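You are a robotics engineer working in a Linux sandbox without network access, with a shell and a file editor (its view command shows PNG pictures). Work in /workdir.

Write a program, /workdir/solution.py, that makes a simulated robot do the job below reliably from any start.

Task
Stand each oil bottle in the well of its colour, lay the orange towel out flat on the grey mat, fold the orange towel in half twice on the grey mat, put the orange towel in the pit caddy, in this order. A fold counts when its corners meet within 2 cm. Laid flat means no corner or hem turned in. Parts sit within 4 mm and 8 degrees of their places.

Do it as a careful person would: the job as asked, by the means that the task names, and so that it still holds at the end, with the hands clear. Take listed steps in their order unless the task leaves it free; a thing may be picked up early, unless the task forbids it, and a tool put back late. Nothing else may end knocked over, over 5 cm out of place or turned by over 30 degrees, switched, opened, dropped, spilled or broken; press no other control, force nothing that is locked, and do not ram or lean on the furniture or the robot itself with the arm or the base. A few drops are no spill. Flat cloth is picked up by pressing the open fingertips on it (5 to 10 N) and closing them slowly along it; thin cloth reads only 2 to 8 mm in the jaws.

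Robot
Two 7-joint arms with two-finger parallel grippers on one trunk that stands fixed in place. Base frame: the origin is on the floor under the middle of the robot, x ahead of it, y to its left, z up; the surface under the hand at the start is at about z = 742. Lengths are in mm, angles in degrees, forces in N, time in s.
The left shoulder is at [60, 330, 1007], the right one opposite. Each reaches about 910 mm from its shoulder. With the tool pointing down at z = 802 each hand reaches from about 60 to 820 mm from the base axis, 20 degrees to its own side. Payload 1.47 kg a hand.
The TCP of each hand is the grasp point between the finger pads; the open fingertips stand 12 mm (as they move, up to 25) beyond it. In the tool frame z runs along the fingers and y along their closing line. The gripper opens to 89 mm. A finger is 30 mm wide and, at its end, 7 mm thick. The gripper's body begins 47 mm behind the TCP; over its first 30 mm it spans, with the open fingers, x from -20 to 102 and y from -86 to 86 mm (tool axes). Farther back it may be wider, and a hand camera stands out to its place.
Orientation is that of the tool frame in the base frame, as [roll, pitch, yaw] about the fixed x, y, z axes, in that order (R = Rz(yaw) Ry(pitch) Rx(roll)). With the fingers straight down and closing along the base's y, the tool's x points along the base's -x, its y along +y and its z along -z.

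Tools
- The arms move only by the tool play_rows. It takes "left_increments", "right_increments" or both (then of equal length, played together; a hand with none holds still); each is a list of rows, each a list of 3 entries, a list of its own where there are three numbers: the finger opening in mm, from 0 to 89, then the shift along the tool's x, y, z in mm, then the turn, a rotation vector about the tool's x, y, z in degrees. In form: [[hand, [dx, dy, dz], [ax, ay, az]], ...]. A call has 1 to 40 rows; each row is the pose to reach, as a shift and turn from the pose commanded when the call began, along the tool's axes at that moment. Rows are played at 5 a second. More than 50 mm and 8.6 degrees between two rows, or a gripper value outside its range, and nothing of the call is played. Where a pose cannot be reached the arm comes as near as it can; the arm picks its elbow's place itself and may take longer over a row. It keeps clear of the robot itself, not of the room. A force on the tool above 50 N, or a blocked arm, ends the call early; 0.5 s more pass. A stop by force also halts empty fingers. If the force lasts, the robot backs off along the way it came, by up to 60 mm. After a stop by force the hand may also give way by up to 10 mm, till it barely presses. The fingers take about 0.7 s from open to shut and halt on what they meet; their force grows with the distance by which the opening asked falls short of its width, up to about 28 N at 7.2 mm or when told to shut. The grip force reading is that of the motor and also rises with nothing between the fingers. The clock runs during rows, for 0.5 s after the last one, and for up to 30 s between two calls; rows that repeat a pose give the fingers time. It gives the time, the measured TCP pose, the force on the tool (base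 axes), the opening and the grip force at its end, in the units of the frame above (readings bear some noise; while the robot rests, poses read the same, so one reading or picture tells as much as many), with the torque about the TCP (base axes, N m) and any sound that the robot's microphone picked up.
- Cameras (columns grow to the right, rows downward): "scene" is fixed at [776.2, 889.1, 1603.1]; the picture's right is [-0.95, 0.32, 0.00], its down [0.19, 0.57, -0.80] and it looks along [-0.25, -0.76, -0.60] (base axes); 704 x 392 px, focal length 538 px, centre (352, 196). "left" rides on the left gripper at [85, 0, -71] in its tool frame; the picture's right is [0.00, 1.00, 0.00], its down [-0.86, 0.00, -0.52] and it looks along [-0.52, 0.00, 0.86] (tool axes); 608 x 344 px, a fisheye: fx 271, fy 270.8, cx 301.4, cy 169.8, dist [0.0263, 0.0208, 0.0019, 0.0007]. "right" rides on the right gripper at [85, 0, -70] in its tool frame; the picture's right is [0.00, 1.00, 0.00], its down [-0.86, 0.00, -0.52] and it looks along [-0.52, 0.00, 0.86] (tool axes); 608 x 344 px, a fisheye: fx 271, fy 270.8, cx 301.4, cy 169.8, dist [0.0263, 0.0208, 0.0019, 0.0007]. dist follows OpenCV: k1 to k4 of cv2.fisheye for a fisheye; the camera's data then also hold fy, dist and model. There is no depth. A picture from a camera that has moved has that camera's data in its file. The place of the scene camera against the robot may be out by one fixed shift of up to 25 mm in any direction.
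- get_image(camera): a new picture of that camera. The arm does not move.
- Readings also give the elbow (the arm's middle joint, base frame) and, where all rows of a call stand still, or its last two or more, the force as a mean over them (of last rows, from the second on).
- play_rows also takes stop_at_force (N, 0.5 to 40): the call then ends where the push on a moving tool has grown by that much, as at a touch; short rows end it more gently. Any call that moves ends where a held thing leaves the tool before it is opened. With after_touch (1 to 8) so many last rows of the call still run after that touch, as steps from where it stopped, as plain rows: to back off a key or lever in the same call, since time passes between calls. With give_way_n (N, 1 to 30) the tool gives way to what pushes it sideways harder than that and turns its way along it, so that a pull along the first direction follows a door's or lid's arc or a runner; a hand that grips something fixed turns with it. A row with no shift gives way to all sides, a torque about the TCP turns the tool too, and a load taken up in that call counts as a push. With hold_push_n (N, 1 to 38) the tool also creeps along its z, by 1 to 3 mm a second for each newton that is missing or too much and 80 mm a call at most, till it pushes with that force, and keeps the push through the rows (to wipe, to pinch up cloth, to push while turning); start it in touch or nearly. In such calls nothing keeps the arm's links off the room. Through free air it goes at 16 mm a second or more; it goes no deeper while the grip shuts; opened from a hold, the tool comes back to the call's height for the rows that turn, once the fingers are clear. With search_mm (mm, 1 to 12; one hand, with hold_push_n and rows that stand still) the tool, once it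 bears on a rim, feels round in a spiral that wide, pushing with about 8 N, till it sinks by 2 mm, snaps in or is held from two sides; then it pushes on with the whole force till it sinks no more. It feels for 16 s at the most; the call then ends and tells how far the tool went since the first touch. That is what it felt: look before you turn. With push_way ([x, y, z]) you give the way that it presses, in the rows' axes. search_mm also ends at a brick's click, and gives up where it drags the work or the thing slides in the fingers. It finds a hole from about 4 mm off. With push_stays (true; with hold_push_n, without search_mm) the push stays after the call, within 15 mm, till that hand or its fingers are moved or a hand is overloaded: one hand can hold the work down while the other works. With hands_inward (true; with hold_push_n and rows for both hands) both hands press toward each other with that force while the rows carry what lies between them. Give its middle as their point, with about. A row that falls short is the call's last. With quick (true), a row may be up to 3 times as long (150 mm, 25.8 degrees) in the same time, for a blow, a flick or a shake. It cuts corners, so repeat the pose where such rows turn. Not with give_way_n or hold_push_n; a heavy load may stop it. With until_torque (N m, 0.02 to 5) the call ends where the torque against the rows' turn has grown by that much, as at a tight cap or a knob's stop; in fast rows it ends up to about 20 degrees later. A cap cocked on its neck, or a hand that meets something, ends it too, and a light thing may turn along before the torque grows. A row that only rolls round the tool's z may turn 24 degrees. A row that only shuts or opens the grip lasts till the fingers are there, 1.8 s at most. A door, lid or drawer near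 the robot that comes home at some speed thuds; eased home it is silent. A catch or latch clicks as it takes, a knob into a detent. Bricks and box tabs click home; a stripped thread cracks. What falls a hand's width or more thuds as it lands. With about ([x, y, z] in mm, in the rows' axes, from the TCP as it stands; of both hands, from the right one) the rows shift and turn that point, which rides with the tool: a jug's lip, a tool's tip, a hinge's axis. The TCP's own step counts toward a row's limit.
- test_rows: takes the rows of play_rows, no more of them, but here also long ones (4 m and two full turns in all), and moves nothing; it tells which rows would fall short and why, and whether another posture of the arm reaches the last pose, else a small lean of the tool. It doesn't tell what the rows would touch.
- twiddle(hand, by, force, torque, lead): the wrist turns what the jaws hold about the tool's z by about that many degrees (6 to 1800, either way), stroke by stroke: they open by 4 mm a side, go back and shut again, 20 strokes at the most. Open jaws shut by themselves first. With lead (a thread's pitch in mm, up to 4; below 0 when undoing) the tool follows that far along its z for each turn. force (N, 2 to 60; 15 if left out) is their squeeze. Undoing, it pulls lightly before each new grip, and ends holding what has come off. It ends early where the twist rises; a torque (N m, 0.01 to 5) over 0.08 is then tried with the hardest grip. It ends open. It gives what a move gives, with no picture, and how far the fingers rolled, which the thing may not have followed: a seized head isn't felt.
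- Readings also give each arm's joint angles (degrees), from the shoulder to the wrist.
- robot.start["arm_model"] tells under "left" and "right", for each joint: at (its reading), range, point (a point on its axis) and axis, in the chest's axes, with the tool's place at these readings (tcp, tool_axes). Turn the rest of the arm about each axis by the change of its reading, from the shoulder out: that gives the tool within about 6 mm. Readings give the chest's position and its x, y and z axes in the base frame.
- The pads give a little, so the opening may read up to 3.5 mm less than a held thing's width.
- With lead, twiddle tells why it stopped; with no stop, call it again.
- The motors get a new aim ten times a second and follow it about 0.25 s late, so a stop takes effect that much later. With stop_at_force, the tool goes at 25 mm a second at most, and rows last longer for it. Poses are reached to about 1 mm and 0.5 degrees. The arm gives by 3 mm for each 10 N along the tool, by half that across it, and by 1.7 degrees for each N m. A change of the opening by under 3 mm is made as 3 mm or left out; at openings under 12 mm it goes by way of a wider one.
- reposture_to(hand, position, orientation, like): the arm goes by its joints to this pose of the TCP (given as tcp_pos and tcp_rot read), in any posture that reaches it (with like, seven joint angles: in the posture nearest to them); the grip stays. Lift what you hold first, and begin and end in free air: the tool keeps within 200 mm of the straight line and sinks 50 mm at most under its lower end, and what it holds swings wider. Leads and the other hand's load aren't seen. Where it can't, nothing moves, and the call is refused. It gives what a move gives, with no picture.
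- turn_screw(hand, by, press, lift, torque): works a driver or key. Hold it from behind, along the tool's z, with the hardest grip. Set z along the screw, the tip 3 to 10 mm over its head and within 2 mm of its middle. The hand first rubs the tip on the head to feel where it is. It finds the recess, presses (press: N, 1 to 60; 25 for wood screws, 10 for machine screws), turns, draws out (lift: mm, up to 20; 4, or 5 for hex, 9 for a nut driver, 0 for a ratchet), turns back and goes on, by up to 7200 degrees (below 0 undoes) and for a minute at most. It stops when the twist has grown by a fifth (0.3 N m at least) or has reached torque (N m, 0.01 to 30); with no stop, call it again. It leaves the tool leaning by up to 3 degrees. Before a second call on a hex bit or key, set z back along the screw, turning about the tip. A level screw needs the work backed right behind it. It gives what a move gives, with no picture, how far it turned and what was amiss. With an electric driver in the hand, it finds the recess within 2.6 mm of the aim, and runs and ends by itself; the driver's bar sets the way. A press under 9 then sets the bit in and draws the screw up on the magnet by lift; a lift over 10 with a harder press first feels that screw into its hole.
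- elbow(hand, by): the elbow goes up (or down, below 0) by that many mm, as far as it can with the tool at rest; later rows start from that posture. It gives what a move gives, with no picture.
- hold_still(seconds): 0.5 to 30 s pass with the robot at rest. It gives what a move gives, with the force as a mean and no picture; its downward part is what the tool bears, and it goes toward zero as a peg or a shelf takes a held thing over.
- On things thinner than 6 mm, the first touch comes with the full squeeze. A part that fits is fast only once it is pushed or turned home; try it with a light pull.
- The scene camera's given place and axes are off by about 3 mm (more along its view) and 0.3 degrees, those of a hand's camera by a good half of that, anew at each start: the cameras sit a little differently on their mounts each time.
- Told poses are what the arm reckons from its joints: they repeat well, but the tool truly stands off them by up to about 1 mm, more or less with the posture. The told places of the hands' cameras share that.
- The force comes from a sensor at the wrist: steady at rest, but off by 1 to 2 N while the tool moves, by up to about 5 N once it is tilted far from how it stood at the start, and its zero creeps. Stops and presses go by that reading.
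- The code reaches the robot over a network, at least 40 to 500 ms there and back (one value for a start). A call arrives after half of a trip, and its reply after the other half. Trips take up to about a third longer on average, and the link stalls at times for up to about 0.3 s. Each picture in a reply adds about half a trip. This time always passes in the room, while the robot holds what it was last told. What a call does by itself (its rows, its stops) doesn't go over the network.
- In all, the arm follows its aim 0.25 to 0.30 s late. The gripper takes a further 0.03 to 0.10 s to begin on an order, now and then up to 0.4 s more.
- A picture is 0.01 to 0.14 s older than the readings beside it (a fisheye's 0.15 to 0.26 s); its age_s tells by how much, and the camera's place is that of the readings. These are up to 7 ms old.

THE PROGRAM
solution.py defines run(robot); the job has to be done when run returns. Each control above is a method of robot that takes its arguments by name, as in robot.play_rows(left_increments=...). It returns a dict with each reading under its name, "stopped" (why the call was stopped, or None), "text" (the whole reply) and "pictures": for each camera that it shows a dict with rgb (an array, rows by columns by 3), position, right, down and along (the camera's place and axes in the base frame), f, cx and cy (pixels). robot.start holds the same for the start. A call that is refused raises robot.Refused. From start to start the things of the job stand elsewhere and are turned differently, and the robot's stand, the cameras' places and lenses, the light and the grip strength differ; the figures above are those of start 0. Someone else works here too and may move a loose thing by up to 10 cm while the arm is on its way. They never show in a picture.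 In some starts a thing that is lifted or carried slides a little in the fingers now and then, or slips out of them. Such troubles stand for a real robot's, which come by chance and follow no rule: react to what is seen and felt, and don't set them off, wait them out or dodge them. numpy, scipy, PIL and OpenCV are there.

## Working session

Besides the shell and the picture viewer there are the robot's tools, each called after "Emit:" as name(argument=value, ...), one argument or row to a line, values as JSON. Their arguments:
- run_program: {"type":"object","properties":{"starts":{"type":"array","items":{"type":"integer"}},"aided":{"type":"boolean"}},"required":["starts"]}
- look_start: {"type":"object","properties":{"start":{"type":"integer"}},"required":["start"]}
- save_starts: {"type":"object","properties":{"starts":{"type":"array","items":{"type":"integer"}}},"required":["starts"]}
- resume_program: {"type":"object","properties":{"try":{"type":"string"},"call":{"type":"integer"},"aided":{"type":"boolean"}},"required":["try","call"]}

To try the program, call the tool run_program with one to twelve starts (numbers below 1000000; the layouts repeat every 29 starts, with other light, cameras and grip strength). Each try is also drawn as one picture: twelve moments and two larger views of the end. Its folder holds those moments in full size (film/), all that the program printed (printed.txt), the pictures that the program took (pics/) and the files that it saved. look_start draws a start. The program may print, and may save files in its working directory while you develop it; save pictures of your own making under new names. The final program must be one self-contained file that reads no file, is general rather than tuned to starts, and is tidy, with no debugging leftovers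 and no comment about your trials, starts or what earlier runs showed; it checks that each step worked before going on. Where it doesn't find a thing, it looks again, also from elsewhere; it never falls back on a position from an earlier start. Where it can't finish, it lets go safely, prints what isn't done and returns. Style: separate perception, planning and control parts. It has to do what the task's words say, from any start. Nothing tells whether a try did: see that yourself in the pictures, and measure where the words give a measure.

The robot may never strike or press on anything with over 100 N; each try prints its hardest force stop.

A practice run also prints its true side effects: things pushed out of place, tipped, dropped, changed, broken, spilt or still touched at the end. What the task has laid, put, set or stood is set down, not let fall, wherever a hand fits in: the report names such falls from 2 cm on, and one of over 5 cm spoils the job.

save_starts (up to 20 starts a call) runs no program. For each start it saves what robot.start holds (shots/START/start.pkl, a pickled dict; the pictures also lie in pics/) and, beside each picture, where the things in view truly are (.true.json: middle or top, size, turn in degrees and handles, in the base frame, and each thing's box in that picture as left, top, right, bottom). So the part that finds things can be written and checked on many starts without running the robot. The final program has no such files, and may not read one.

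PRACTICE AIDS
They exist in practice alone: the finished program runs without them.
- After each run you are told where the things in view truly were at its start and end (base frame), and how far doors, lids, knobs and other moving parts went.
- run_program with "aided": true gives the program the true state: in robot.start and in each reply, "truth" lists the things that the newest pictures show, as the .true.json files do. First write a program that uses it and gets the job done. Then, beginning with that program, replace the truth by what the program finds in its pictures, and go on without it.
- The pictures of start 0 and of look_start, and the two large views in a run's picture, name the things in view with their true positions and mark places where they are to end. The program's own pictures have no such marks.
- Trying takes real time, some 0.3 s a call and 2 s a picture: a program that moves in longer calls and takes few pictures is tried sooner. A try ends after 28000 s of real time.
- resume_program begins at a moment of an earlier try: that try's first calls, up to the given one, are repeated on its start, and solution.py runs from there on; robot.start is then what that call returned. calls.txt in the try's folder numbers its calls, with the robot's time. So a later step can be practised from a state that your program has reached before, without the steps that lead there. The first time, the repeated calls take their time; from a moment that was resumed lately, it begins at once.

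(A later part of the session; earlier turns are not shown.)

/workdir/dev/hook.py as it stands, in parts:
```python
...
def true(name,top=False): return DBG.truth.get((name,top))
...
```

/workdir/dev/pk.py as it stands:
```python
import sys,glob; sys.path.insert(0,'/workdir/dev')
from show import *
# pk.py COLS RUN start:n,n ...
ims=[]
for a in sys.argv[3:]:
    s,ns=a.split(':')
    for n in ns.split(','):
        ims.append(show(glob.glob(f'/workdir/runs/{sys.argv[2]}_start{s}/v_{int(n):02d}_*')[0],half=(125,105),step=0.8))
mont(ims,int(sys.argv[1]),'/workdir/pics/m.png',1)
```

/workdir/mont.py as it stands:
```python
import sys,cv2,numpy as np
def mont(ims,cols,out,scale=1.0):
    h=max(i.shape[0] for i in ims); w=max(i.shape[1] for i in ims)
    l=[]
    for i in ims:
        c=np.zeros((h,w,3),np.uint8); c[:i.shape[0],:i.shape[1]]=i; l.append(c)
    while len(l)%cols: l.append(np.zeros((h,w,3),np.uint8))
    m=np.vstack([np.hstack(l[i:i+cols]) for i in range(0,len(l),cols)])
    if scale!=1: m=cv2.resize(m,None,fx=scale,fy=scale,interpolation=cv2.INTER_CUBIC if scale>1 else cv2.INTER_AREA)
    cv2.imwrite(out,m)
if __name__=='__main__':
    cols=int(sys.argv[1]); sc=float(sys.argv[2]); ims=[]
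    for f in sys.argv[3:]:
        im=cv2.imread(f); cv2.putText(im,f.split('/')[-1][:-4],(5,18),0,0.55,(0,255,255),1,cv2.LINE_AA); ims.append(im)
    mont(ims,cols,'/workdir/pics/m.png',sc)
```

View /workdir/runs/072_start102/film.png

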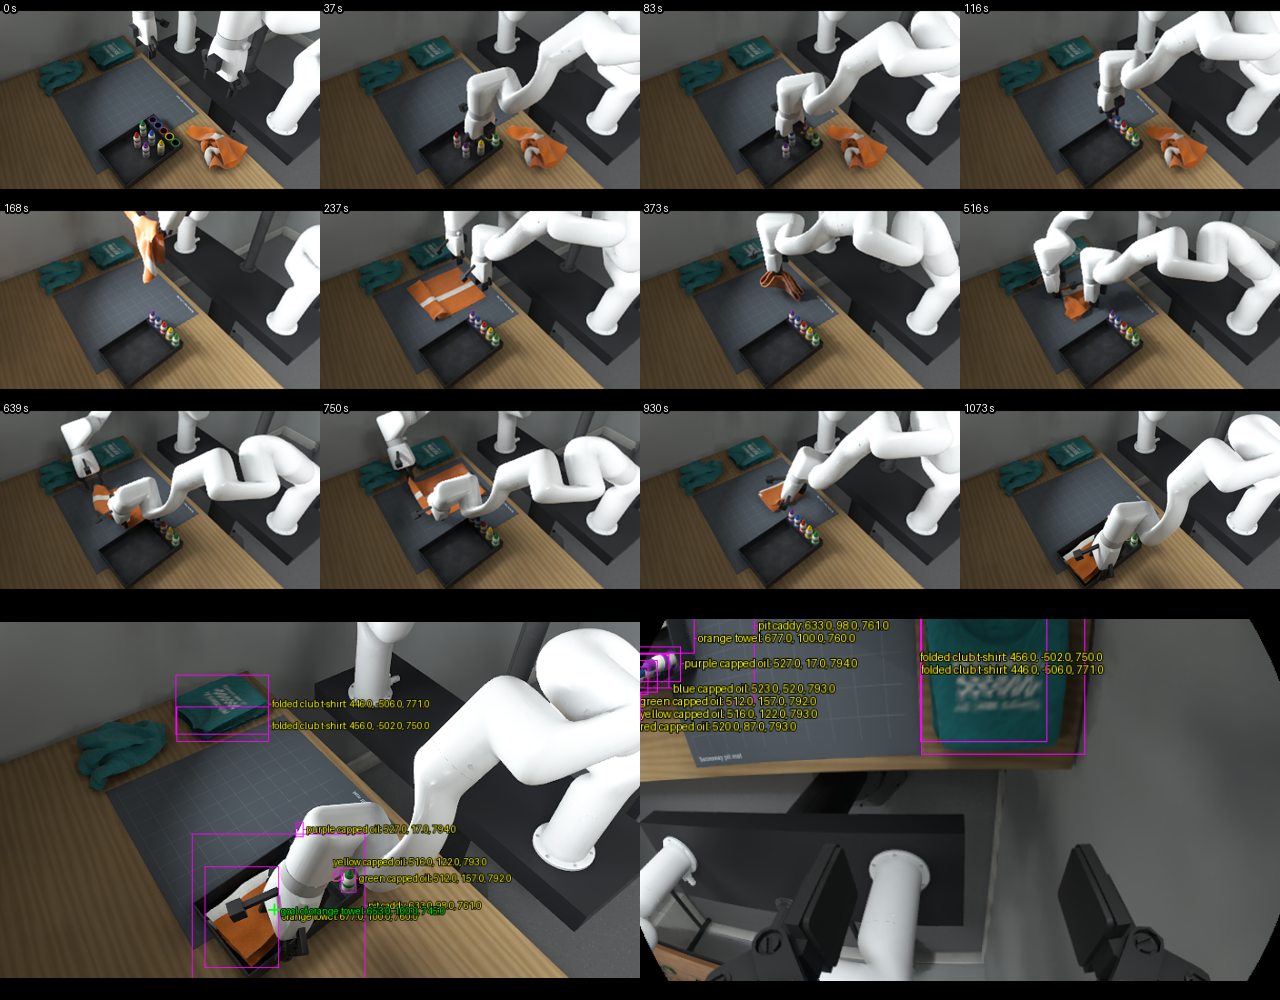

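```bash
cd /workdir; ls -lt dev/e*.py | awk '{print $6,$7,$8,$9,$5}' | head -60; for f in dev/e3[0-6].py dev/e4*.py; do echo "=== $f"; head -c 700 $f; done
```

```text
Dec 26 18:17 dev/e72.py 2460
Dec 26 18:09 dev/e71.py 1493
Dec 26 18:03 dev/e70.py 1564
Dec 26 17:57 dev/e69.py 1477
Dec 26 17:42 dev/e67.py 672
Dec 26 17:38 dev/e66.py 1364
Dec 26 17:33 dev/e65.py 2241
Dec 26 17:27 dev/e64.py 1580
Dec 26 17:24 dev/e63.py 1011
Dec 26 17:20 dev/e62.py 1943
Dec 26 17:13 dev/e61.py 725
Dec 26 17:09 dev/e60.py 1785
Dec 26 16:59 dev/e59.py 904
Dec 26 16:45 dev/e58.py 1355
Dec 26 16:35 dev/e57.py 539
Dec 26 15:52 dev/e56.py 2299
Dec 26 15:41 dev/elb.py 402
Dec 26 14:28 dev/e55.py 3611
Dec 26 14:20 dev/e53.py 1885
Dec 26 14:14 dev/e52.py 2120
Dec 26 14:10 dev/e51.py 1945
Dec 26 14:04 dev/e50.py 1725
Dec 26 13:58 dev/e48.py 1355
Dec 26 13:33 dev/e46.py 1507
Dec 26 13:31 dev/ends.py 299
Dec 26 13:25 dev/e45.py 250
Dec 26 13:01 dev/e43.py 1527
Dec 26 12:41 dev/e42.py 1591
Dec 26 12:20 dev/e41.py 1152
Dec 26 12:07 dev/e40.py 1256
Dec 26 11:52 dev/e34.py 199
Dec 26 11:45 dev/e36.py 1745
Dec 26 11:37 dev/e35.py 1586
Dec 26 10:38 dev/e33.py 859
Dec 26 10:31 dev/e32.py 2579
Dec 26 10:26 dev/e31.py 2627
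Dec 26 10:17 dev/e30.py 415
Dec 26 10:12 dev/e21.py 2596
Dec 26 10:08 dev/e20.py 2163
Dec 26 10:02 dev/e17.py 1016
Dec 26 09:58 dev/e16.py 781
Dec 26 09:53 dev/e15.py 620
Dec 26 09:51 dev/e14.py 317
Dec 26 09:49 dev/e13.py 265
Dec 26 09:46 dev/e12.py 823
Dec 26 09:44 dev/e11.py 793
Dec 26 09:39 dev/e10.py 674
Dec 26 09:37 dev/e9.py 955
Dec 26 09:35 dev/e8.py 1120
Dec 26 09:24 dev/e7.py 1801
Dec 26 09:21 dev/e6.py 1722
Dec 26 09:16 dev/e5.py 1502
Dec 26 09:14 dev/e4.py 1379
Dec 26 09:10 dev/e3.py 1399
Dec 26 09:08 dev/e2.py 633
Dec 26 09:03 dev/e1.py 904
=== dev/e30.py
def run(robot):
    A=Arms(robot)
    A.unwind('right',view_pose('right',(560,-230),470,0)); A.unwind('left',view_pose('left',(600,120),430)); A.picture('right'); A.move({'right':rest_pose('right')})
    B=Bottles(A)
    try: B.stand_all()
    except GiveUp as e: print('GIVEUP',e)
    t=true('orange towel')['centre'][:2]
    A.look('left',view_pose('left',t,330,0))
    A.look('left',view_pose('left',t,250,-60))
=== dev/e31.py
Pinch = namedtuple("Pinch", "xy yaw opening force slide")
def pinch(A,ps,hover=830.0):
    P={h:within_reach(h,pose_at(p.xy,TABLE+TIP,p.yaw,p.opening),FULL_STRETCH-5) for h,p in ps.items()}
    A.move({h:[drawn_in(h,shifted(q,z=170)),shifted(q,z=hover-q.pos[2])] for h,q in P.items()})
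    for h,q in P.items():
        A.move({h:shifted(q,z=-12)},step=5,stop_at_force=2.5)
    f=max(p.force for p in ps.values())
    A.move({h:A.pose(h) for h in ps},least=3,hold_push_n=f)
    A.move({h:shifted(A.pose(h),p.slide)._replace(grip=0) for h,p in ps.items()},least=6,hold_push_n=f)
    print([(round(A.pose(h).pos[2]),A.width(h)) for h in ps],end=' ')
def blunt(c,xy):
    d=np.linalg.norm(c.outline-xy,a=== dev/e32.py
Pinch = namedtuple("Pinch", "xy yaw opening force slide")
def pinch(A,ps,hover=830.0):
    P={h:within_reach(h,pose_at(p.xy,TABLE+TIP,p.yaw,p.opening),FULL_STRETCH-5) for h,p in ps.items()}
    A.move({h:[drawn_in(h,shifted(q,z=170)),shifted(q,z=hover-q.pos[2])] for h,q in P.items()})
    for h,q in P.items():
        A.move({h:shifted(q,z=-12)},step=5,stop_at_force=2.5)
    f=max(p.force for p in ps.values())
    A.move({h:A.pose(h) for h in ps},least=3,hold_push_n=f)
    A.move({h:shifted(A.pose(h),p.slide)._replace(grip=0) for h,p in ps.items()},least=6,hold_push_n=f)
    print([(round(A.pose(h).pos[2]),A.width(h)) for h in ps],end=' ')
def blunt(c,xy):
    d=np.linalg.norm(c.outline-xy,a=== dev/e33.py
def run(robot):
    A=Arms(robot)
    A.unwind('right',rest_pose('right')); A.unwind('left',rest_pose('left'))
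    def test(rows):
        o={}
        for hand in rows[0]:
            back, start = A.turn(hand).inv(), A.pose(hand).pos
            o[hand + "_increments"] = [[float(row[hand].grip),back.apply(row[hand].pos - start).tolist(),(back * rotation(row[hand])).as_rotvec(degrees=True).tolist()] for row in rows]
        t=time.time(); r=robot._r.test_rows(**o); print({k:v for k,v in r.items() if k!='text'} if DBG.n==0 else '', r['text'][:600],round(time.time()-t,1)); DBG.n=1
    import time
    for (l,r,yl,yr) in [((400,-100),(400,-320),0,0),((400,-100),(400,-220),0,0),((340,-250),(560,=== dev/e34.py
ROUNDS=10
def run(robot):
    A=Arms(robot)
    A.unwind('right',rest_pose('right')); A.unwind('left',rest_pose('left'))
    B=Bottles(A); B.survey()
    T=Towel(A,B.caddy); T.find_mat(); T.spread()
=== dev/e35.py
def rel(T,tag):
    A=T.arms; A.wait(1.0)
    x=A.robot._r.get_image(camera='scene'); t=[t for t in x['truth'] if t['name']=='orange towel'][0]
    im=np.array(x['pictures']['scene']['rgb'])[...,::-1]; cv2.imwrite(f's_{tag}.png',im)
    P=T.poses(); m=middle_of(P)
    c=np.array(t['own_corners'],float); c[:,:2]-=m; c[:,2]-=P['left'].pos[2]-25
    low=c[np.argsort(c[:,2])[:2]]; low=low[np.argsort(-low[:,1])]
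    print(tag,np.int32(low).tolist(),[round(p.yaw) for p in P.values()],r1([A.width(h) for h in HANDS]))
def run(robot):
    A=Arms(robot)
    B=Bottles(A); A.travel({'right':rest_pose('right')}); B.survey()
    T=Towel(A,B.caddy); T.find_mat()
    cloth=T.look(T.mat.place(200,0))
    tip=== dev/e36.py
def rel(T,tag):
    A=T.arms; A.wait(1.0)
    x=A.robot._r.get_image(camera='scene'); t=[t for t in x['truth'] if t['name']=='orange towel'][0]
    im=np.array(x['pictures']['scene']['rgb'])[...,::-1]; cv2.imwrite(f's_{tag}.png',im)
    P=T.poses(); m=middle_of(P)
    c=np.array(t['own_corners'],float); c[:,:2]-=m; c[:,2]-=P['left'].pos[2]-25
    low=c[np.argsort(c[:,2])[:2]]; low=low[np.argsort(-low[:,1])]
    print(tag,np.int32(low).tolist(),[round(p.yaw) for p in P.values()],r1([A.width(h) for h in HANDS]))
def run(robot):
    A=Arms(robot)
    B=Bottles(A); A.travel({'right':rest_pose('right')}); B.survey()
    T=Towel(A,B.caddy); T.find_mat()
    cloth=T.look(T.mat.place(200,0))
    tip=== dev/e4.py
def run(robot):
    b=Bot(robot)
    c=b.corners(); m=np.array(b.true('grey mat')['top'])
    b.repost('left',reach('left',(400,300),1000,89))
    b.repost('right',reach('right',(400,-200),1000,89))
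    u=unit(c[2][:2]-c[3][:2])
    pl=c[2][:2]-u*8+[-8,0]; pr=c[3][:2]+u*8+[-8,0]
    b.move(left=reach('left',pl,900,50,yaw=0))
    b.pinch({'left':(pl,0,(0,0)),'right':(pr,0,(0,0))},hover=830,opening=40)
    def two(x,y,z,w): return dict(left=reach('left',(x,y+w/2),z,0,yaw=0),right=reach('right',(x,y-w/2),z,0,yaw=0))
    mid=(pl+pr)/2
    b.move(**two(mid[0],mid[1],1140,200))
    x0=m[0]-247+40; y=m[1]-50
    b.move(**two(x0+30,y,1140,200))
    b.move(**two(x0+30,y,1140,330),step=3,stop_at_force=== dev/e40.py
ROUNDS=12; BIAS=4.; SKEW=0.; SHORT=9.
def report(T,tag):
    c=np.array(true('orange towel')['own_corners'],float); box=T.cloth.box(T.mat.out); q=T.cloth.corners(box)
    d=[norm(q[3]-q[0]),norm(q[2]-q[1]),norm(q[0]-q[1]),norm(q[3]-q[2])]
    print(tag,f'[{DBG.n}] box {box.depth:.0f}x{box.width:.0f} {T.cloth.spread:.2f} sides',np.int32(np.round(d)).tolist(),end=' ')
    return c
def run(robot):
    global SKEW,SHORT
    A=Arms(robot)
    A.unwind('right',rest_pose('right')); A.unwind('left',rest_pose('left'))
    B=Bottles(A); B.survey()
    T=Towel(A,B.caddy); T.find_mat(); T.spread()
    c=report(T,'flat'); o=sorted(range(4),key=lambda i:c[i,0]); nl,nr=sorted(o[:2],key=lambda i:-c[i,1]); f=== dev/e41.py
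ROUNDS=10; SHIFT=10.; SHORT=4.; ALONG=70.; INSET=40.
def cs(): return np.array(true('orange towel')['own_corners'],float)
def iv(v): return '(%s)'%','.join('%d'%round(x) for x in v)
def size(T):
    box=T.cloth.box(T.mat.out); return f'[{DBG.n}] {box.depth:.0f}x{box.width:.0f}'
def run(robot):
    global SHIFT,SHORT,INSET
    A=Arms(robot)
    A.unwind('right',rest_pose('right')); A.unwind('left',rest_pose('left'))
    B=Bottles(A); B.survey()
    T=Towel(A,B.caddy); T.find_mat(); xy=T.mat.place(100.,400.)
    for rep in range(2):
        if not T.spread(xy): return
        INSET=(40.,34.)[rep]
        c=cs(); o=sorted(range(4),key=lambda i:c[i,0]); C,Bq=sorted(o[:2],key=lambda i:-c[i,1]); D=== dev/e42.py
def cs(): return np.array(true('orange towel')['own_corners'],float)
def iv(v): return '(%s)'%','.join('%d'%round(x) for x in v)
def run(robot):
    A=Arms(robot); A.grip={h:OPEN for h in HANDS}
    cl=find_towel(A.picture('right'),A.pose('right').pos[:2]); box=cl.box(way(0.))
    V=[(44,10,18,16,9,0),(64,10,0,10,8,0),(64,10,28,10,8,0),(44,10,0,16,6,0),(50,-9,21,12,9,6),(56,10,24,22,6,0)]
    for k,(op,g,sl,f,rows,tilt) in enumerate(V):
        side=1 if k%2==0 else -1; over=-side*left_of(box.out)
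        start=box.place(box.depth/2-(45,45,75,75,55,55)[k],side*box.width/2)
        xy=start+(g+op/2)*over
        p=by_fingertip(pose_at(xy,TABLE,heading(box.out),op,tilt*over))
        A.move({'=== dev/e43.py
ROUNDS=14; BIAS=3.; SKEW=1.8; SHORT=9.; ALONG=75.; GAP=8.; OPENING=44.; FORCE=16.
def cs(): return np.array(true('orange towel')['own_corners'],float)
def iv(v): return '(%s)'%','.join('%d'%round(x) for x in v)
def size(T,out=None):
    box=T.cloth.box(T.mat.out if out is None else out); return f'[{DBG.n}] {box.depth:.0f}x{box.width:.0f}'
def run(robot):
    global OPENING,FORCE
    A=Arms(robot)
    A.unwind('right',rest_pose('right')); A.unwind('left',rest_pose('left'))
    B=Bottles(A); B.stand_all(); print()
    T=Towel(A,B.caddy); T.find_mat(); xy=T.mat.place(100.,400.)
    if T.mat.middle[1]>-230: OPENING,FORCE=56.,12.
    if not T.spread(xy): return
    c=cs(); o=sorted(range(4),key=l=== dev/e45.py
def run(robot):
    A,T=setup(robot)
    T.look(cs()[:,:2].mean(0)-[95,0],380.)
    r,l=names(); c=cs(); print('L',iv(c[l[1]]-c[l[0]]),'R',iv(c[r[1]]-c[r[0]]))
    ids=[r[0],r[1],l[1],l[0]]
    T.look(ridge2(T,**P),330.); print(P,size(T),stack(ids))
=== dev/e46.py
def carry(T,op,gap,force,slide,lean=0.,back=True,tilt=0.):
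    A=T.arms; cl=T.cloth; box=cl.box(T.mat.out); out=box.out
    end=box.middle-cl.reach(box.middle,-out)*out
    xy=end+(gap+op/2)*out; yaw=heading(out)+90
    p=pinch_at('right',xy,yaw,op,slide*out)
    if tilt: p=p._replace(pose=by_fingertip(pose_at(xy,TABLE,yaw,op,tilt*out)))
    T.pinch({'right':p},force); p1=A.pose('right'); print('w%.1f z%.0f'%(A.width('right'),fingertip(p1)[2]-742),end=' ')
    x0=fingertip(p1)[:2]
    def at(s,z,l=0.): return {'right':by_fingertip(pose_at(x0+s*out,TABLE+z,yaw,0.,l*out+p.pose.lean))}
    T.carry([at(20,75),at(70,135),at(110,185),at(115,230)],step=15.); A.wait(1.)
    A.picture('right'); print=== dev/e48.py
def carry(T,op,gap,force,slide,lean=0.,back=True,tilt=0.):
    A=T.arms; cl=T.cloth; box=cl.box(T.mat.out); out=box.out
    end=box.middle-cl.reach(box.middle,-out)*out
    xy=end+(gap+op/2)*out; yaw=heading(out)+90
    p=pinch_at('right',xy,yaw,op,slide*out)
    T.pinch({'right':p},force); p1=A.pose('right'); print('w%.1f z%.0f'%(A.width('right'),fingertip(p1)[2]-742),end=' ')
    observe(T,box.middle,d=230.,z=850.,lean=80.); A.wait(.5); snap(T)
    x0=fingertip(p1)[:2]
    def at(s,z,l=0.): return {'right':by_fingertip(pose_at(x0+s*out,TABLE+z,yaw,0.,l*out+p.pose.lean))}
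    filmed(T,[at(20,75),at(70,135),at(115,200)],15.); A.wait(1.)
    A.picture('right'); print('w%.1f'%A.width('right'),
```

```bash
cd /workdir; cat dev/e71.py; cat dev/show.py dev/raw.py; python3 dev/pk.py 4 072 100:32,34,36,38 102:49,51,53,55
```

```text
def carry_test(T,ids,ang,aside,bite,tilt,scoop,lean3,zr,lr,op,rows,turn=-90.,force=12.):
    A=T.arms
    corner,out=T.cloth.stack(T.mat.out); inward=way(heading(out)-ang); diag=-unit(PACKET@[out,left_of(out)])
    diag=unit(diag+inward); xy=corner-aside*left_of(out)
    p=edge_pinch(xy,inward,bite,tilt,scoop,turn); yaw=p.pose.yaw
    if not T.pinch({'left':p},force): print('miss'); return
    x0=fingertip(A.pose('left'))[:2]; z0=fingertip(A.pose('left'))[2]-742
    print('w',A.width('left'),'z%.0f'%z0,end=' ')
    def at(s,z,l): return {'left':within_reach('left',pose_at(x0+s*diag,TABLE+z,yaw,0.,l*inward))}
    T.carry([at(15,70,tilt+scoop),at(55,135,14.),at(120,240,0.)],15.); A.wait(1.)
    T.carry([at(140,200,lean3),at(135,175,lean3),at(90,118,lean3),at(45,70,lean3),at(12,zr+10,lean3),at(0,zr,lr)],12.); A.wait(.5); A.picture('left')
    p0=A.pose('left')
    for g in (35.,op):
        A.move({'left':shifted(p0,-(g-15)/2*inward)._replace(grip=g)},least=rows,rest=2); A.picture('left')
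    A.shift(['left'],z=60.,step=12.); A.shift(['left'],z=80.)
    T.look(corner+100*diag,260.,TABLE+12); print(size(T),stack(ids))
def run(robot):
    A,B,T=setup(robot,(631,3,-166),(465,-255))
    T.look(T.mat.place(150,40),330.,TABLE+6); ids=order2()
    T.fold_along(); print(P['w2'],size(T),stack(ids))
    for v in ((180.,30.,70.,9.,12.,-15.,40.,-25.,70.,3),(180.,30.,70.,9.,12.,0.,45.,0.,70.,3),(180.,30.,70.,9.,12.,-25.,28.,-40.,70.,3)):
        print(v,end=' '); carry_test(T,ids,*v)
import sys,glob,pickle,os; sys.path.insert(0,'/workdir'); os.chdir('/tmp')
from solution import *
from mont import mont
def show(f,half=(230,230),step=1.3,label=None,pinch=None):
    d=pickle.load(open(f,'rb')); p=d['pic']; t=[t for t in d['truth'] if t['name']=='orange towel']
    c=find_towel(p,p['position'][:2]); mid=c.middle if c else p['position'][:2]
    plan=Plan(p,mid,half,746,step)
    im=np.clip(plan.rgb[...,::-1]*255*0.85/np.percentile(plan.value,97)*(0.5+0.5*plan.seen[...,None]),0,255).astype(np.uint8)[::-1,::-1].copy()
    def px(q): k=(np.asarray(q)[:2]-plan.origin)/plan.step; return (int(im.shape[1]-1-k[1]),int(im.shape[0]-1-k[0]))
    txt=label or f.split('runs/')[1].replace('start','').replace('/v_',' ')[:-9]
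    if c:
        for q in c.outline[::2]: cv2.circle(im,px(q),0,(0,255,0),-1)
        for k in c.tips(): cv2.putText(im,f'{k.angle:.0f}',px(k.xy-18*k.inward+[-5,10]),0,0.4,(0,255,0),1,cv2.LINE_AA)
        b=c.box([1,0]); txt+=f' {c.spread:.2f} {b.depth:.0f}x{b.width:.0f}'+('' if c.whole else ' CUT')
    if t:
        txt+=f" o{t[0]['lies_open']}"
        for i,q in enumerate(t[0]['own_corners']):
            q=np.array(q); z=q[2]; q=p['position']+(q-p['position'])*(746-p['position'][2])/(q[2]-p['position'][2])
            cv2.circle(im,px(q),2,(255,0,0),-1); cv2.putText(im,f'{i}'+(f':{z-742:.0f}' if z>748 else ''),px(q),0,0.45,(255,255,0),1,cv2.LINE_AA)
    for h,(q,yaw,lean) in (pinch or {}).items():
        q=np.array(q[:2]); cv2.line(im,px(q-25*way(yaw+90)),px(q+25*way(yaw+90)),(0,0,0) if h=='left' else (255,0,0),2)
    cv2.putText(im,txt,(3,14),0,0.45,(0,255,255),1,cv2.LINE_AA); return im
if __name__=='__main__':
    mont([show('/workdir/'+f) for f in sys.argv[2:]],int(sys.argv[1]),'/workdir/pics/m.png',1)
import sys,glob,pickle; sys.path.insert(0,'/workdir/dev')
from show import *
# raw.py COLS RUN_start a b [x0 x1 y0 y1]
box=list(map(int,sys.argv[5:9])) or [0,608,0,344]
ims=[]
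for n in range(int(sys.argv[3]),int(sys.argv[4])+1):
    f=glob.glob(f'/workdir/runs/{sys.argv[2]}/v_{n:02d}_*')
    if f:
        im=pickle.load(open(f[0],'rb'))['pic']['rgb'][box[2]:box[3],box[0]:box[1],::-1].copy(); cv2.putText(im,str(n),(3,14),0,0.5,(0,255,255),1); ims.append(im)
mont(ims,int(sys.argv[1]),'/workdir/pics/m.png',1)
```

View /workdir/pics/m.png

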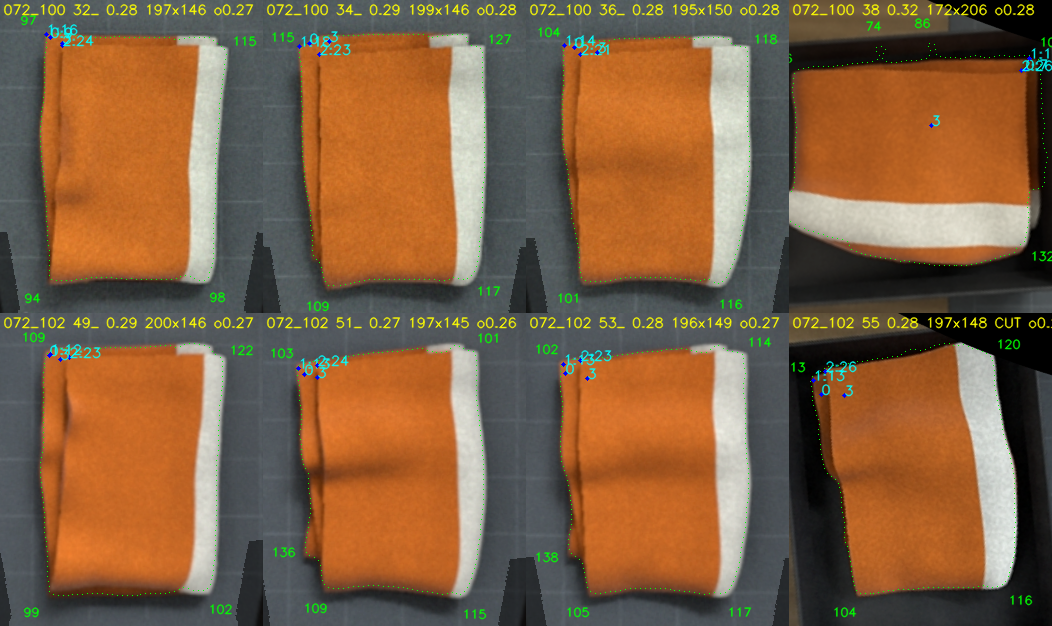

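```bash
cd /workdir; cat dev/e46.py dev/e48.py dev/e50.py; ls runs | sed -n '/^04[4-9]\|^05[0-3]/p' | tr '\n' ' '; for r in runs/046_* runs/047_* runs/048_* runs/049_* runs/050_* runs/051_* runs/052_* runs/053_*; do echo "== $r"; head -c 900 $r/printed.txt; done
```

```text
def carry(T,op,gap,force,slide,lean=0.,back=True,tilt=0.):
    A=T.arms; cl=T.cloth; box=cl.box(T.mat.out); out=box.out
    end=box.middle-cl.reach(box.middle,-out)*out
    xy=end+(gap+op/2)*out; yaw=heading(out)+90
    p=pinch_at('right',xy,yaw,op,slide*out)
    if tilt: p=p._replace(pose=by_fingertip(pose_at(xy,TABLE,yaw,op,tilt*out)))
    T.pinch({'right':p},force); p1=A.pose('right'); print('w%.1f z%.0f'%(A.width('right'),fingertip(p1)[2]-742),end=' ')
    x0=fingertip(p1)[:2]
    def at(s,z,l=0.): return {'right':by_fingertip(pose_at(x0+s*out,TABLE+z,yaw,0.,l*out+p.pose.lean))}
    T.carry([at(20,75),at(70,135),at(110,185),at(115,230)],step=15.); A.wait(1.)
    A.picture('right'); print('w%.1f'%A.width('right'),'hang',iv(cs()[IDS,2]-742),end=' ')
    T.carry([at(115,165),at(110,145),at(70,100),at(35,58),at(0,25),at(-8,fingertip(p1)[2]-742+3)],step=12.)
    if back:
        A.move({'right':A.pose('right')},least=3,hold_push_n=4.)
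        A.move({'right':shifted(A.pose('right'),-slide*out)._replace(grip=op)},least=8,hold_push_n=4.)
    else: A.set_grip(['right'],op,least=5)
    A.shift(['right'],z=100.,step=15.)
    return box.middle
def run(robot):
    global IDS
    A,T=setup(robot)
    T.look(cs()[:,:2].mean(0)-[95,-60],330.)
    IDS=np.argsort(cs()[:,2]); print(size(T),stack(IDS))
    for v in V:
        print(v,end=' ')
        try: xy=carry(T,*v)
        except Slipped: print('slip'); T.let_go(['right']); xy=T.cloth.middle
        T.look(xy,330.); print(size(T),stack(IDS))
def carry(T,op,gap,force,slide,lean=0.,back=True,tilt=0.):
    A=T.arms; cl=T.cloth; box=cl.box(T.mat.out); out=box.out
    end=box.middle-cl.reach(box.middle,-out)*out
    xy=end+(gap+op/2)*out; yaw=heading(out)+90
    p=pinch_at('right',xy,yaw,op,slide*out)
    T.pinch({'right':p},force); p1=A.pose('right'); print('w%.1f z%.0f'%(A.width('right'),fingertip(p1)[2]-742),end=' ')
    observe(T,box.middle,d=230.,z=850.,lean=80.); A.wait(.5); snap(T)
    x0=fingertip(p1)[:2]
    def at(s,z,l=0.): return {'right':by_fingertip(pose_at(x0+s*out,TABLE+z,yaw,0.,l*out+p.pose.lean))}
    filmed(T,[at(20,75),at(70,135),at(115,200)],15.); A.wait(1.)
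    A.picture('right'); print('w%.1f'%A.width('right'),'hang',iv(cs()[IDS,2]-742),end=' ')
    filmed(T,[at(115,165),at(110,145),at(70,100),at(35,58),at(0,25),at(-8,fingertip(p1)[2]-742+3)],12.)
    A.move({'right':A.pose('right')},least=3,hold_push_n=4.)
    A.move({'right':shifted(A.pose('right'),-slide*out)._replace(grip=op)},least=8,hold_push_n=4.); snap(T)
    A.shift(['right'],z=100.,step=15.,rest=2); snap(T)
    return box.middle
def run(robot):
    global IDS
    A,T=setup(robot)
    T.look(cs()[:,:2].mean(0)-[95,-60],330.)
    IDS=np.argsort(cs()[:,2]); print(size(T),stack(IDS))
    for v in V:
        print(v,end=' ')
        xy=carry(T,*v)
        T.look(xy,330.); print(size(T),stack(IDS))
def carry(T,op,gap,force,slide,side,back=4.,film=False):
    A=T.arms; cl=T.cloth; box=cl.box(T.mat.out); out=-box.out
    c=cs(); far=(c[:,:2]@box.out).min()          # shortest layer
    xy=box.place(0.,side); xy=xy+(far-xy@box.out)*box.out+(gap+op/2)*out; yaw=heading(box.out)+90
    p=pinch_at('right',xy,yaw,op,slide*out)
    if not T.pinch({'right':p},force): raise Slipped
    p1=A.pose('right'); print('w%.1f z%.0f'%(A.width('right'),fingertip(p1)[2]-742),end=' ')
    go=filmed if film else (lambda T,l,s:T.carry(l,s))
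    if film: observe(T,box.middle,d=230.,z=850.,lean=80.); A.wait(.5); snap(T)
    x0=fingertip(p1)[:2]
    def at(s,z,l=0.): return {'right':by_fingertip(pose_at(x0+s*out,TABLE+z,yaw,0.,l*out+p.pose.lean))}
    go(T,[at(20,75),at(70,135),at(115,200)],15.); A.wait(1.)
    A.picture('right'); print('w%.1f'%A.width('right'),'hang',iv(cs()[IDS,2]-742),end=' ')
    go(T,[at(115,165),at(110,145),at(70,100),at(35,58),at(0,25),at(-8,fingertip(p1)[2]-742+3)],12.)
    if back:
        A.move({'right':A.pose('right')},least=3,hold_push_n=back)
        A.move({'right':shifted(A.pose('right'),-slide*out)._replace(grip=op)},least=8,hold_push_n=back)
    else: A.move({'right':shifted(A.pose('right'),-slide*out)._replace(grip=op)},least=6)
    if film: snap(T)
    A.shift(['right'],z=100.,step=15.,rest=2)
    if film: snap(T)
    return box.middle
def run(robot):
    global IDS
    A,T=setup(robot)
    T.look(cs()[:,:2].mean(0)-[95,-60],330.)
    IDS=np.argsort(cs()[:,2]); print(size(T),stack(IDS))
    for v in V:
        print(v,end=' ')
        try: xy=carry(T,*v)
        except Slipped: print('slip'); T.let_go(['right']); xy=T.cloth.middle
        T.look(xy,330.); print(size(T),stack(IDS))
044_start1 044_start11 044_start12 044_start14 044_start2 044_start20 044_start5 044_start8 045_start11 046_start11 047_start14 048_start11 049_start11 050_start11 051_start14 052_start14 053_start11 == runs/046_start11
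[2] 211x120 A(18,9,2) B(-7,-7,11) C(-5,-8,17) D(-7,5,21) max 30
(64, 6, 20, 0) w16.8 z9 w14.7 hang (69,105,109,122) [4] 183x121 A(0,18,2) B(-6,-7,7) C(6,-10,12) D(1,-2,18) max 29
(50, -6, 15, 0) w13.6 z13 w12.5 hang (31,63,97,118) [6] 173x124 A(8,32,2) B(-20,-7,2) C(12,-13,2) D(0,-13,10) max 48
(50, -6, 15, 18) w55.7 z146 slip
[7] 178x126 A(16,32,2) B(-12,-6,2) C(4,-14,2) D(-7,-12,12) max 51
(64, 6, 10, 0) w17.6 z12 w16.3 hang (57,87,114,141) [9] 203x157 A(6,63,2) B(19,-12,6) C(-3,-20,6) D(-23,-30,11) max 97
== runs/047_start14
[2] 195x118 A(7,4,4) B(-11,-12,10) C(1,2,14) D(2,5,21) max 24
(64, 6, 20, 0) w20.8 z10 w16.4 hang (86,111,102,108) [4] 199x124 A(-1,8,2) B(-15,-13,9) C(7,-3,11) D(8,9,18) max 32
(50, -6, 15, 0) w13.7 z10 w8.8 hang (48,88,75,87) [6] 186x127 A(10,20,4) B(-22,-17,2) C(6,-10,4) D(6,7,16) max 48
(50, -6, 15, 18) w12.4 z11 w10.7 hang (42,81,75,83) [8] 188x129 A(-1,30,2) B(-18,-20,2) C(5,-20,3) D(13,9,9) max 53
(64, 6, 10, 0) w13.7 z16 w12.0 hang (54,97,99,106) [10] 190x129 A(7,32,3) B(-22,-16,2) C(4,-21,2) D(12,6,10) max 56
== runs/048_start11
[2] 211x121 A(18,9,2) B(-7,-7,11) C(-5,-8,17) D(-7,5,21) max 30
(64, 6, 20, 0) w55.7 z141 w0.0 hang (2,11,17,21) [4] 211x122 A(18,10,2) B(-6,-6,11) C(-5,-8,17) D(-8,4,21) max 29
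== runs/049_start11
[2] 211x121 A(18,9,2) B(-7,-7,11) C(-5,-8,17) D(-7,5,21) max 30
(64, 6, 20, 0) w17.3 z12 w16.0 hang (38,75,78,97) [4] 186x122 A(0,28,2) B(-8,-8,9) C(8,-12,13) D(0,-8,22) max 40
== runs/050_start11
[2] 211x121 A(18,9,2) B(-7,-7,11) C(-5,-8,17) D(-7,5,21) max 30
(50, 5, 18, 16, -25, 4.0, True) w16.0 z12 w14.1 hang (67,179,186,199) [4] 181x172 A(-71,121,2) B(24,-36,2) C(27,-46,7) D(19,-39,14) max 194
(50, 5, 18, 16, 0) w15.2 z15 w14.4 hang (99,73,78,87) [6] 118x167 A(-5,98,11) B(-20,-33,2) C(2,-37,2) D(23,-29,2) max 135
== runs/051_start14
[2] 196x118 A(7,4,4) B(-11,-12,10) C(1,2,14) D(2,5,21) max 24
(50, -6, 14, 14, 14, -25) z4 M [-0.01  0.29 -0.01] w11.5 z9 w10.7 hang (51,89,76,87) [4] 195x118 A(2,10,4) B(-21,-13,8) C(5,-1,8) D(13,4,15) max 38
(40, -5, 12, 10, 20, -25) z5 M [-0.01  0.09  0.01] w12.0 z9 w9.2 hang (41,83,68,82) [6] 198x123 A(8,7,4) B(-26,-13,10) C(0,0,8) D(18,7,12) max 47
== runs/052_start14
[2] 196x118 A(7,4,4) B(-11,-12,10) C(1,2,14) D(2,5,21) max 24
(52, -4, 14, 18, 14, 45, 0) z2 M [-0.11  0.    0.03] w10.7 z9 w10.1 hang (266,278,287,296) [4] 199x116 A(-3,7,4) B(-9,-13,9) C(5,1,16) D(7,5,23) max 24
(52, -4, 14, 18, 14, 0, 22) z3 M [ 0.05 -0.06  0.09] w15.5 z10 w14.7 hang (267,273,279,297) [6] 200x117 A(-10,4,3) B(-6,-12,4) C(8,2,11) D(8,8,20) max 24
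== runs/053_start11
L (9,5,6) R (9,4,15)
z1 M [0.1  0.08 0.06] w4.5 {} [3] 195x263 A(-2,57,2) B(7,61,8) C(0,73,14) D(-6,-190,2) max 263
```

```bash
cd /workdir; cat dev/x2.py; cat dev/half.py; cat mont.py; python3 - <<'E'
import glob,json,numpy as np
rows=[]
for s in range(29):
    T={}
    for f in glob.glob(f'shots/{s}/pics/*.true.json'):
        d=json.load(open(f)); 
        for t in (d if isinstance(d,list) else d.get('things',d.get('truth',[]))): T[(t['name'],'top' in t)]=t
    c=T.get(('pit caddy',True)); m=T.get(('grey mat',True))
    if c and m:
        p=np.array(c['top'][:2]); print(s,p,{k:v for k,v in c.items() if 'turn' in k or 'yaw' in k},m['top'][:2],'rel',p-m['top'][:2],'R',round(np.hypot(*(p-[60,-330]))),'L',round(np.hypot(*(p-[60,330]))))
E
```

```text
ROUNDS=20; BIAS=0.; SKEW=0.; TURNOVER=238.; INSET=np.array([6.,8.])
def cs(): return np.array(true('orange towel')['own_corners'],float)
def iv(v): return '(%s)'%','.join('%d'%round(x) for x in v)
def size(T,out=None):
    box=T.cloth.box(T.mat.out if out is None else out); return f'[{DBG.n}] {box.depth:.0f}x{box.width:.0f}'
def setup(robot,caddy,mat):
    """caddy=(x,y,yaw) as reported"""
    A=Arms(robot); B=Bottles(A); T=Towel(A,B); T.mat=Mat(np.array(mat,float),way(0.))
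    inward=way(caddy[2]+90.); row=-left_of(inward)
    B.caddy=Caddy(np.array(caddy[:2])-WELLS_TO_MIDDLE*inward,row,1,('green','yellow','red','blue','purple'))
    return A,B,T
def stack(ids,out=way(0.)):
    c=cs()[ids]; e=(c[:,:2]-c[0,:2])@np.array([out,left_of(out)]).T; dbg('IDS',DBG.n,ids)
    return ' '.join(n+iv(v) for n,v in zip('BCD',e[1:]))+f" max {max(norm((a-b)[:2]) for a,b in combinations(c,2)):.0f}"
def nudge(A,hand,xy,move,force,yaw=None,grip=0.):
    pose=within_reach(hand,pose_at(xy,TABLE,bearing(hand,xy) if yaw is None else yaw,grip))
    A.travel({**{h:rest_pose(h) for h in HANDS},hand:shifted(pose,z=60.)})
    A.move({hand:shifted(pose,z=25.)})
    A.move({hand:shifted(pose,z=-5.)},step=3.,stop_at_force=1.5)
    if force: A.move({hand:A.pose(hand)},least=5,hold_push_n=force)
    A.shift([hand],move,step=2.,rest=2,**({'hold_push_n':force} if force else {}))
    A.shift([hand],z=40.,step=10.)
def order():
    c=cs(); o=sorted(range(4),key=lambda i:c[i,0]); a,d=sorted(o[:2],key=lambda i:-c[i,1]); b,cc=sorted(o[2:],key=lambda i:-c[i,1]); return [a,b,cc,d]
def turnover(corner,out,end,tilt=12.,scoop=8.,span=238.,back=103.,bite=40.,low=26.):
    over=left_of(out); start=corner-back*out
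    pinch=edge_pinch(start,over,bite,tilt,scoop,-90.); r=span/2-bite+4; t=tilt+scoop
    arc=((-0.85*r,0.55*r,0.1),(-0.5*r,0.95*r,0.3),(0.,1.1*r+8,0.55),(0.55*r,0.95*r+14,0.8),(0.92*r,0.6*r+14,1.),(r+3,low+16,1.),(r,low,1.))
    return pinch,[{'right':by_fingertip(pose_at(start+(span/2+a)*over,TABLE+z,pinch.pose.yaw,0.,(t+s*(-end-t))*over))} for a,z,s in arc]
import cv2,sys; f=float(sys.argv[1]); im=cv2.imread('/workdir/pics/m.png'); cv2.imwrite('/workdir/pics/m.png',cv2.resize(im,None,fx=f,fy=f,interpolation=cv2.INTER_AREA))
import sys,cv2,numpy as np
def mont(ims,cols,out,scale=1.0):
    h=max(i.shape[0] for i in ims); w=max(i.shape[1] for i in ims)
    l=[]
    for i in ims:
        c=np.zeros((h,w,3),np.uint8); c[:i.shape[0],:i.shape[1]]=i; l.append(c)
    while len(l)%cols: l.append(np.zeros((h,w,3),np.uint8))
    m=np.vstack([np.hstack(l[i:i+cols]) for i in range(0,len(l),cols)])
    if scale!=1: m=cv2.resize(m,None,fx=scale,fy=scale,interpolation=cv2.INTER_CUBIC if scale>1 else cv2.INTER_AREA)
    cv2.imwrite(out,m)
if __name__=='__main__':
    cols=int(sys.argv[1]); sc=float(sys.argv[2]); ims=[]
    for f in sys.argv[3:]:
        im=cv2.imread(f); cv2.putText(im,f.split('/')[-1][:-4],(5,18),0,0.55,(0,255,255),1,cv2.LINE_AA); ims.append(im)
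    mont(ims,cols,'/workdir/pics/m.png',sc)
0 [696.  47.] {'yaw': 91.0} [565.0, -305.0] rel [131. 352.] R 739 L 696
1 [636. -16.] {'yaw': 14.0} [465.0, -255.0] rel [171. 239.] R 656 L 672
2 [568.  48.] {'yaw': -22.0} [465.0, -205.0] rel [103. 253.] R 633 L 581
3 [659.  54.] {'yaw': 93.0} [515.0, -305.0] rel [144. 359.] R 712 L 660
4 [572.  95.] {'yaw': -8.0} [515.0, -155.0] rel [ 57. 250.] R 665 L 563
5 [608. 162.] {'yaw': 90.0} [465.0, -205.0] rel [143. 367.] R 736 L 573
6 [698. 187.] {'yaw': 105.0} [515.0, -105.0] rel [183. 292.] R 821 L 654
7 [529.  17.] {'yaw': 14.0} [465.0, -255.0] rel [ 64. 272.] R 583 L 564
8 [735.  76.] {'yaw': 80.0} [515.0, -255.0] rel [220. 331.] R 788 L 721
9 [728. 250.] {'yaw': 93.0} [565.0, -105.0] rel [163. 355.] R 885 L 673
10 [574.  80.] {'yaw': -1.0} [515.0, -205.0] rel [ 59. 285.] R 657 L 572
11 [762. 152.] {'yaw': 89.0} [615.0, -205.0] rel [147. 357.] R 852 L 724
12 [656. -58.] {'yaw': 41.0} [515.0, -305.0] rel [141. 247.] R 655 L 711
13 [681.  79.] {'yaw': 4.0} [615.0, -205.0] rel [ 66. 284.] R 744 L 670
14 [644. 207.] {'yaw': -171.0} [565.0, -105.0] rel [ 79. 312.] R 793 L 597
15 [646.  99.] {'yaw': 95.0} [565.0, -155.0] rel [ 81. 254.] R 726 L 630
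16 [752. 132.] {'yaw': 57.0} [565.0, -155.0] rel [187. 287.] R 832 L 720
17 [744. 194.] {'yaw': 89.0} [565.0, -155.0] rel [179. 349.] R 862 L 697
18 [625.  34.] {'yaw': -104.0} [515.0, -255.0] rel [110. 289.] R 672 L 638
19 [547. -40.] {'yaw': 5.0} [465.0, -305.0] rel [ 82. 265.] R 567 L 612
20 [608. 262.] {'yaw': 90.0} [465.0, -105.0] rel [143. 367.] R 807 L 552
21 [658. 106.] {'yaw': -102.0} [615.0, -155.0] rel [ 43. 261.] R 740 L 639
22 [715. 160.] {'yaw': 82.0} [565.0, -155.0] rel [150. 315.] R 818 L 677
23 [686. 189.] {'yaw': 1.0} [465.0, -105.0] rel [221. 294.] R 813 L 642
24 [633.  30.] {'yaw': -2.0} [465.0, -255.0] rel [168. 285.] R 677 L 647
25 [725. 104.] {'yaw': 94.0} [565.0, -255.0] rel [160. 359.] R 794 L 702
26 [678.  49.] {'yaw': 159.0} [565.0, -255.0] rel [113. 304.] R 725 L 679
27 [692.  85.] {'yaw': 88.0} [465.0, -255.0] rel [227. 340.] R 756 L 678
28 [631.  72.] {'yaw': 76.0} [515.0, -255.0] rel [116. 327.] R 698 L 627
```

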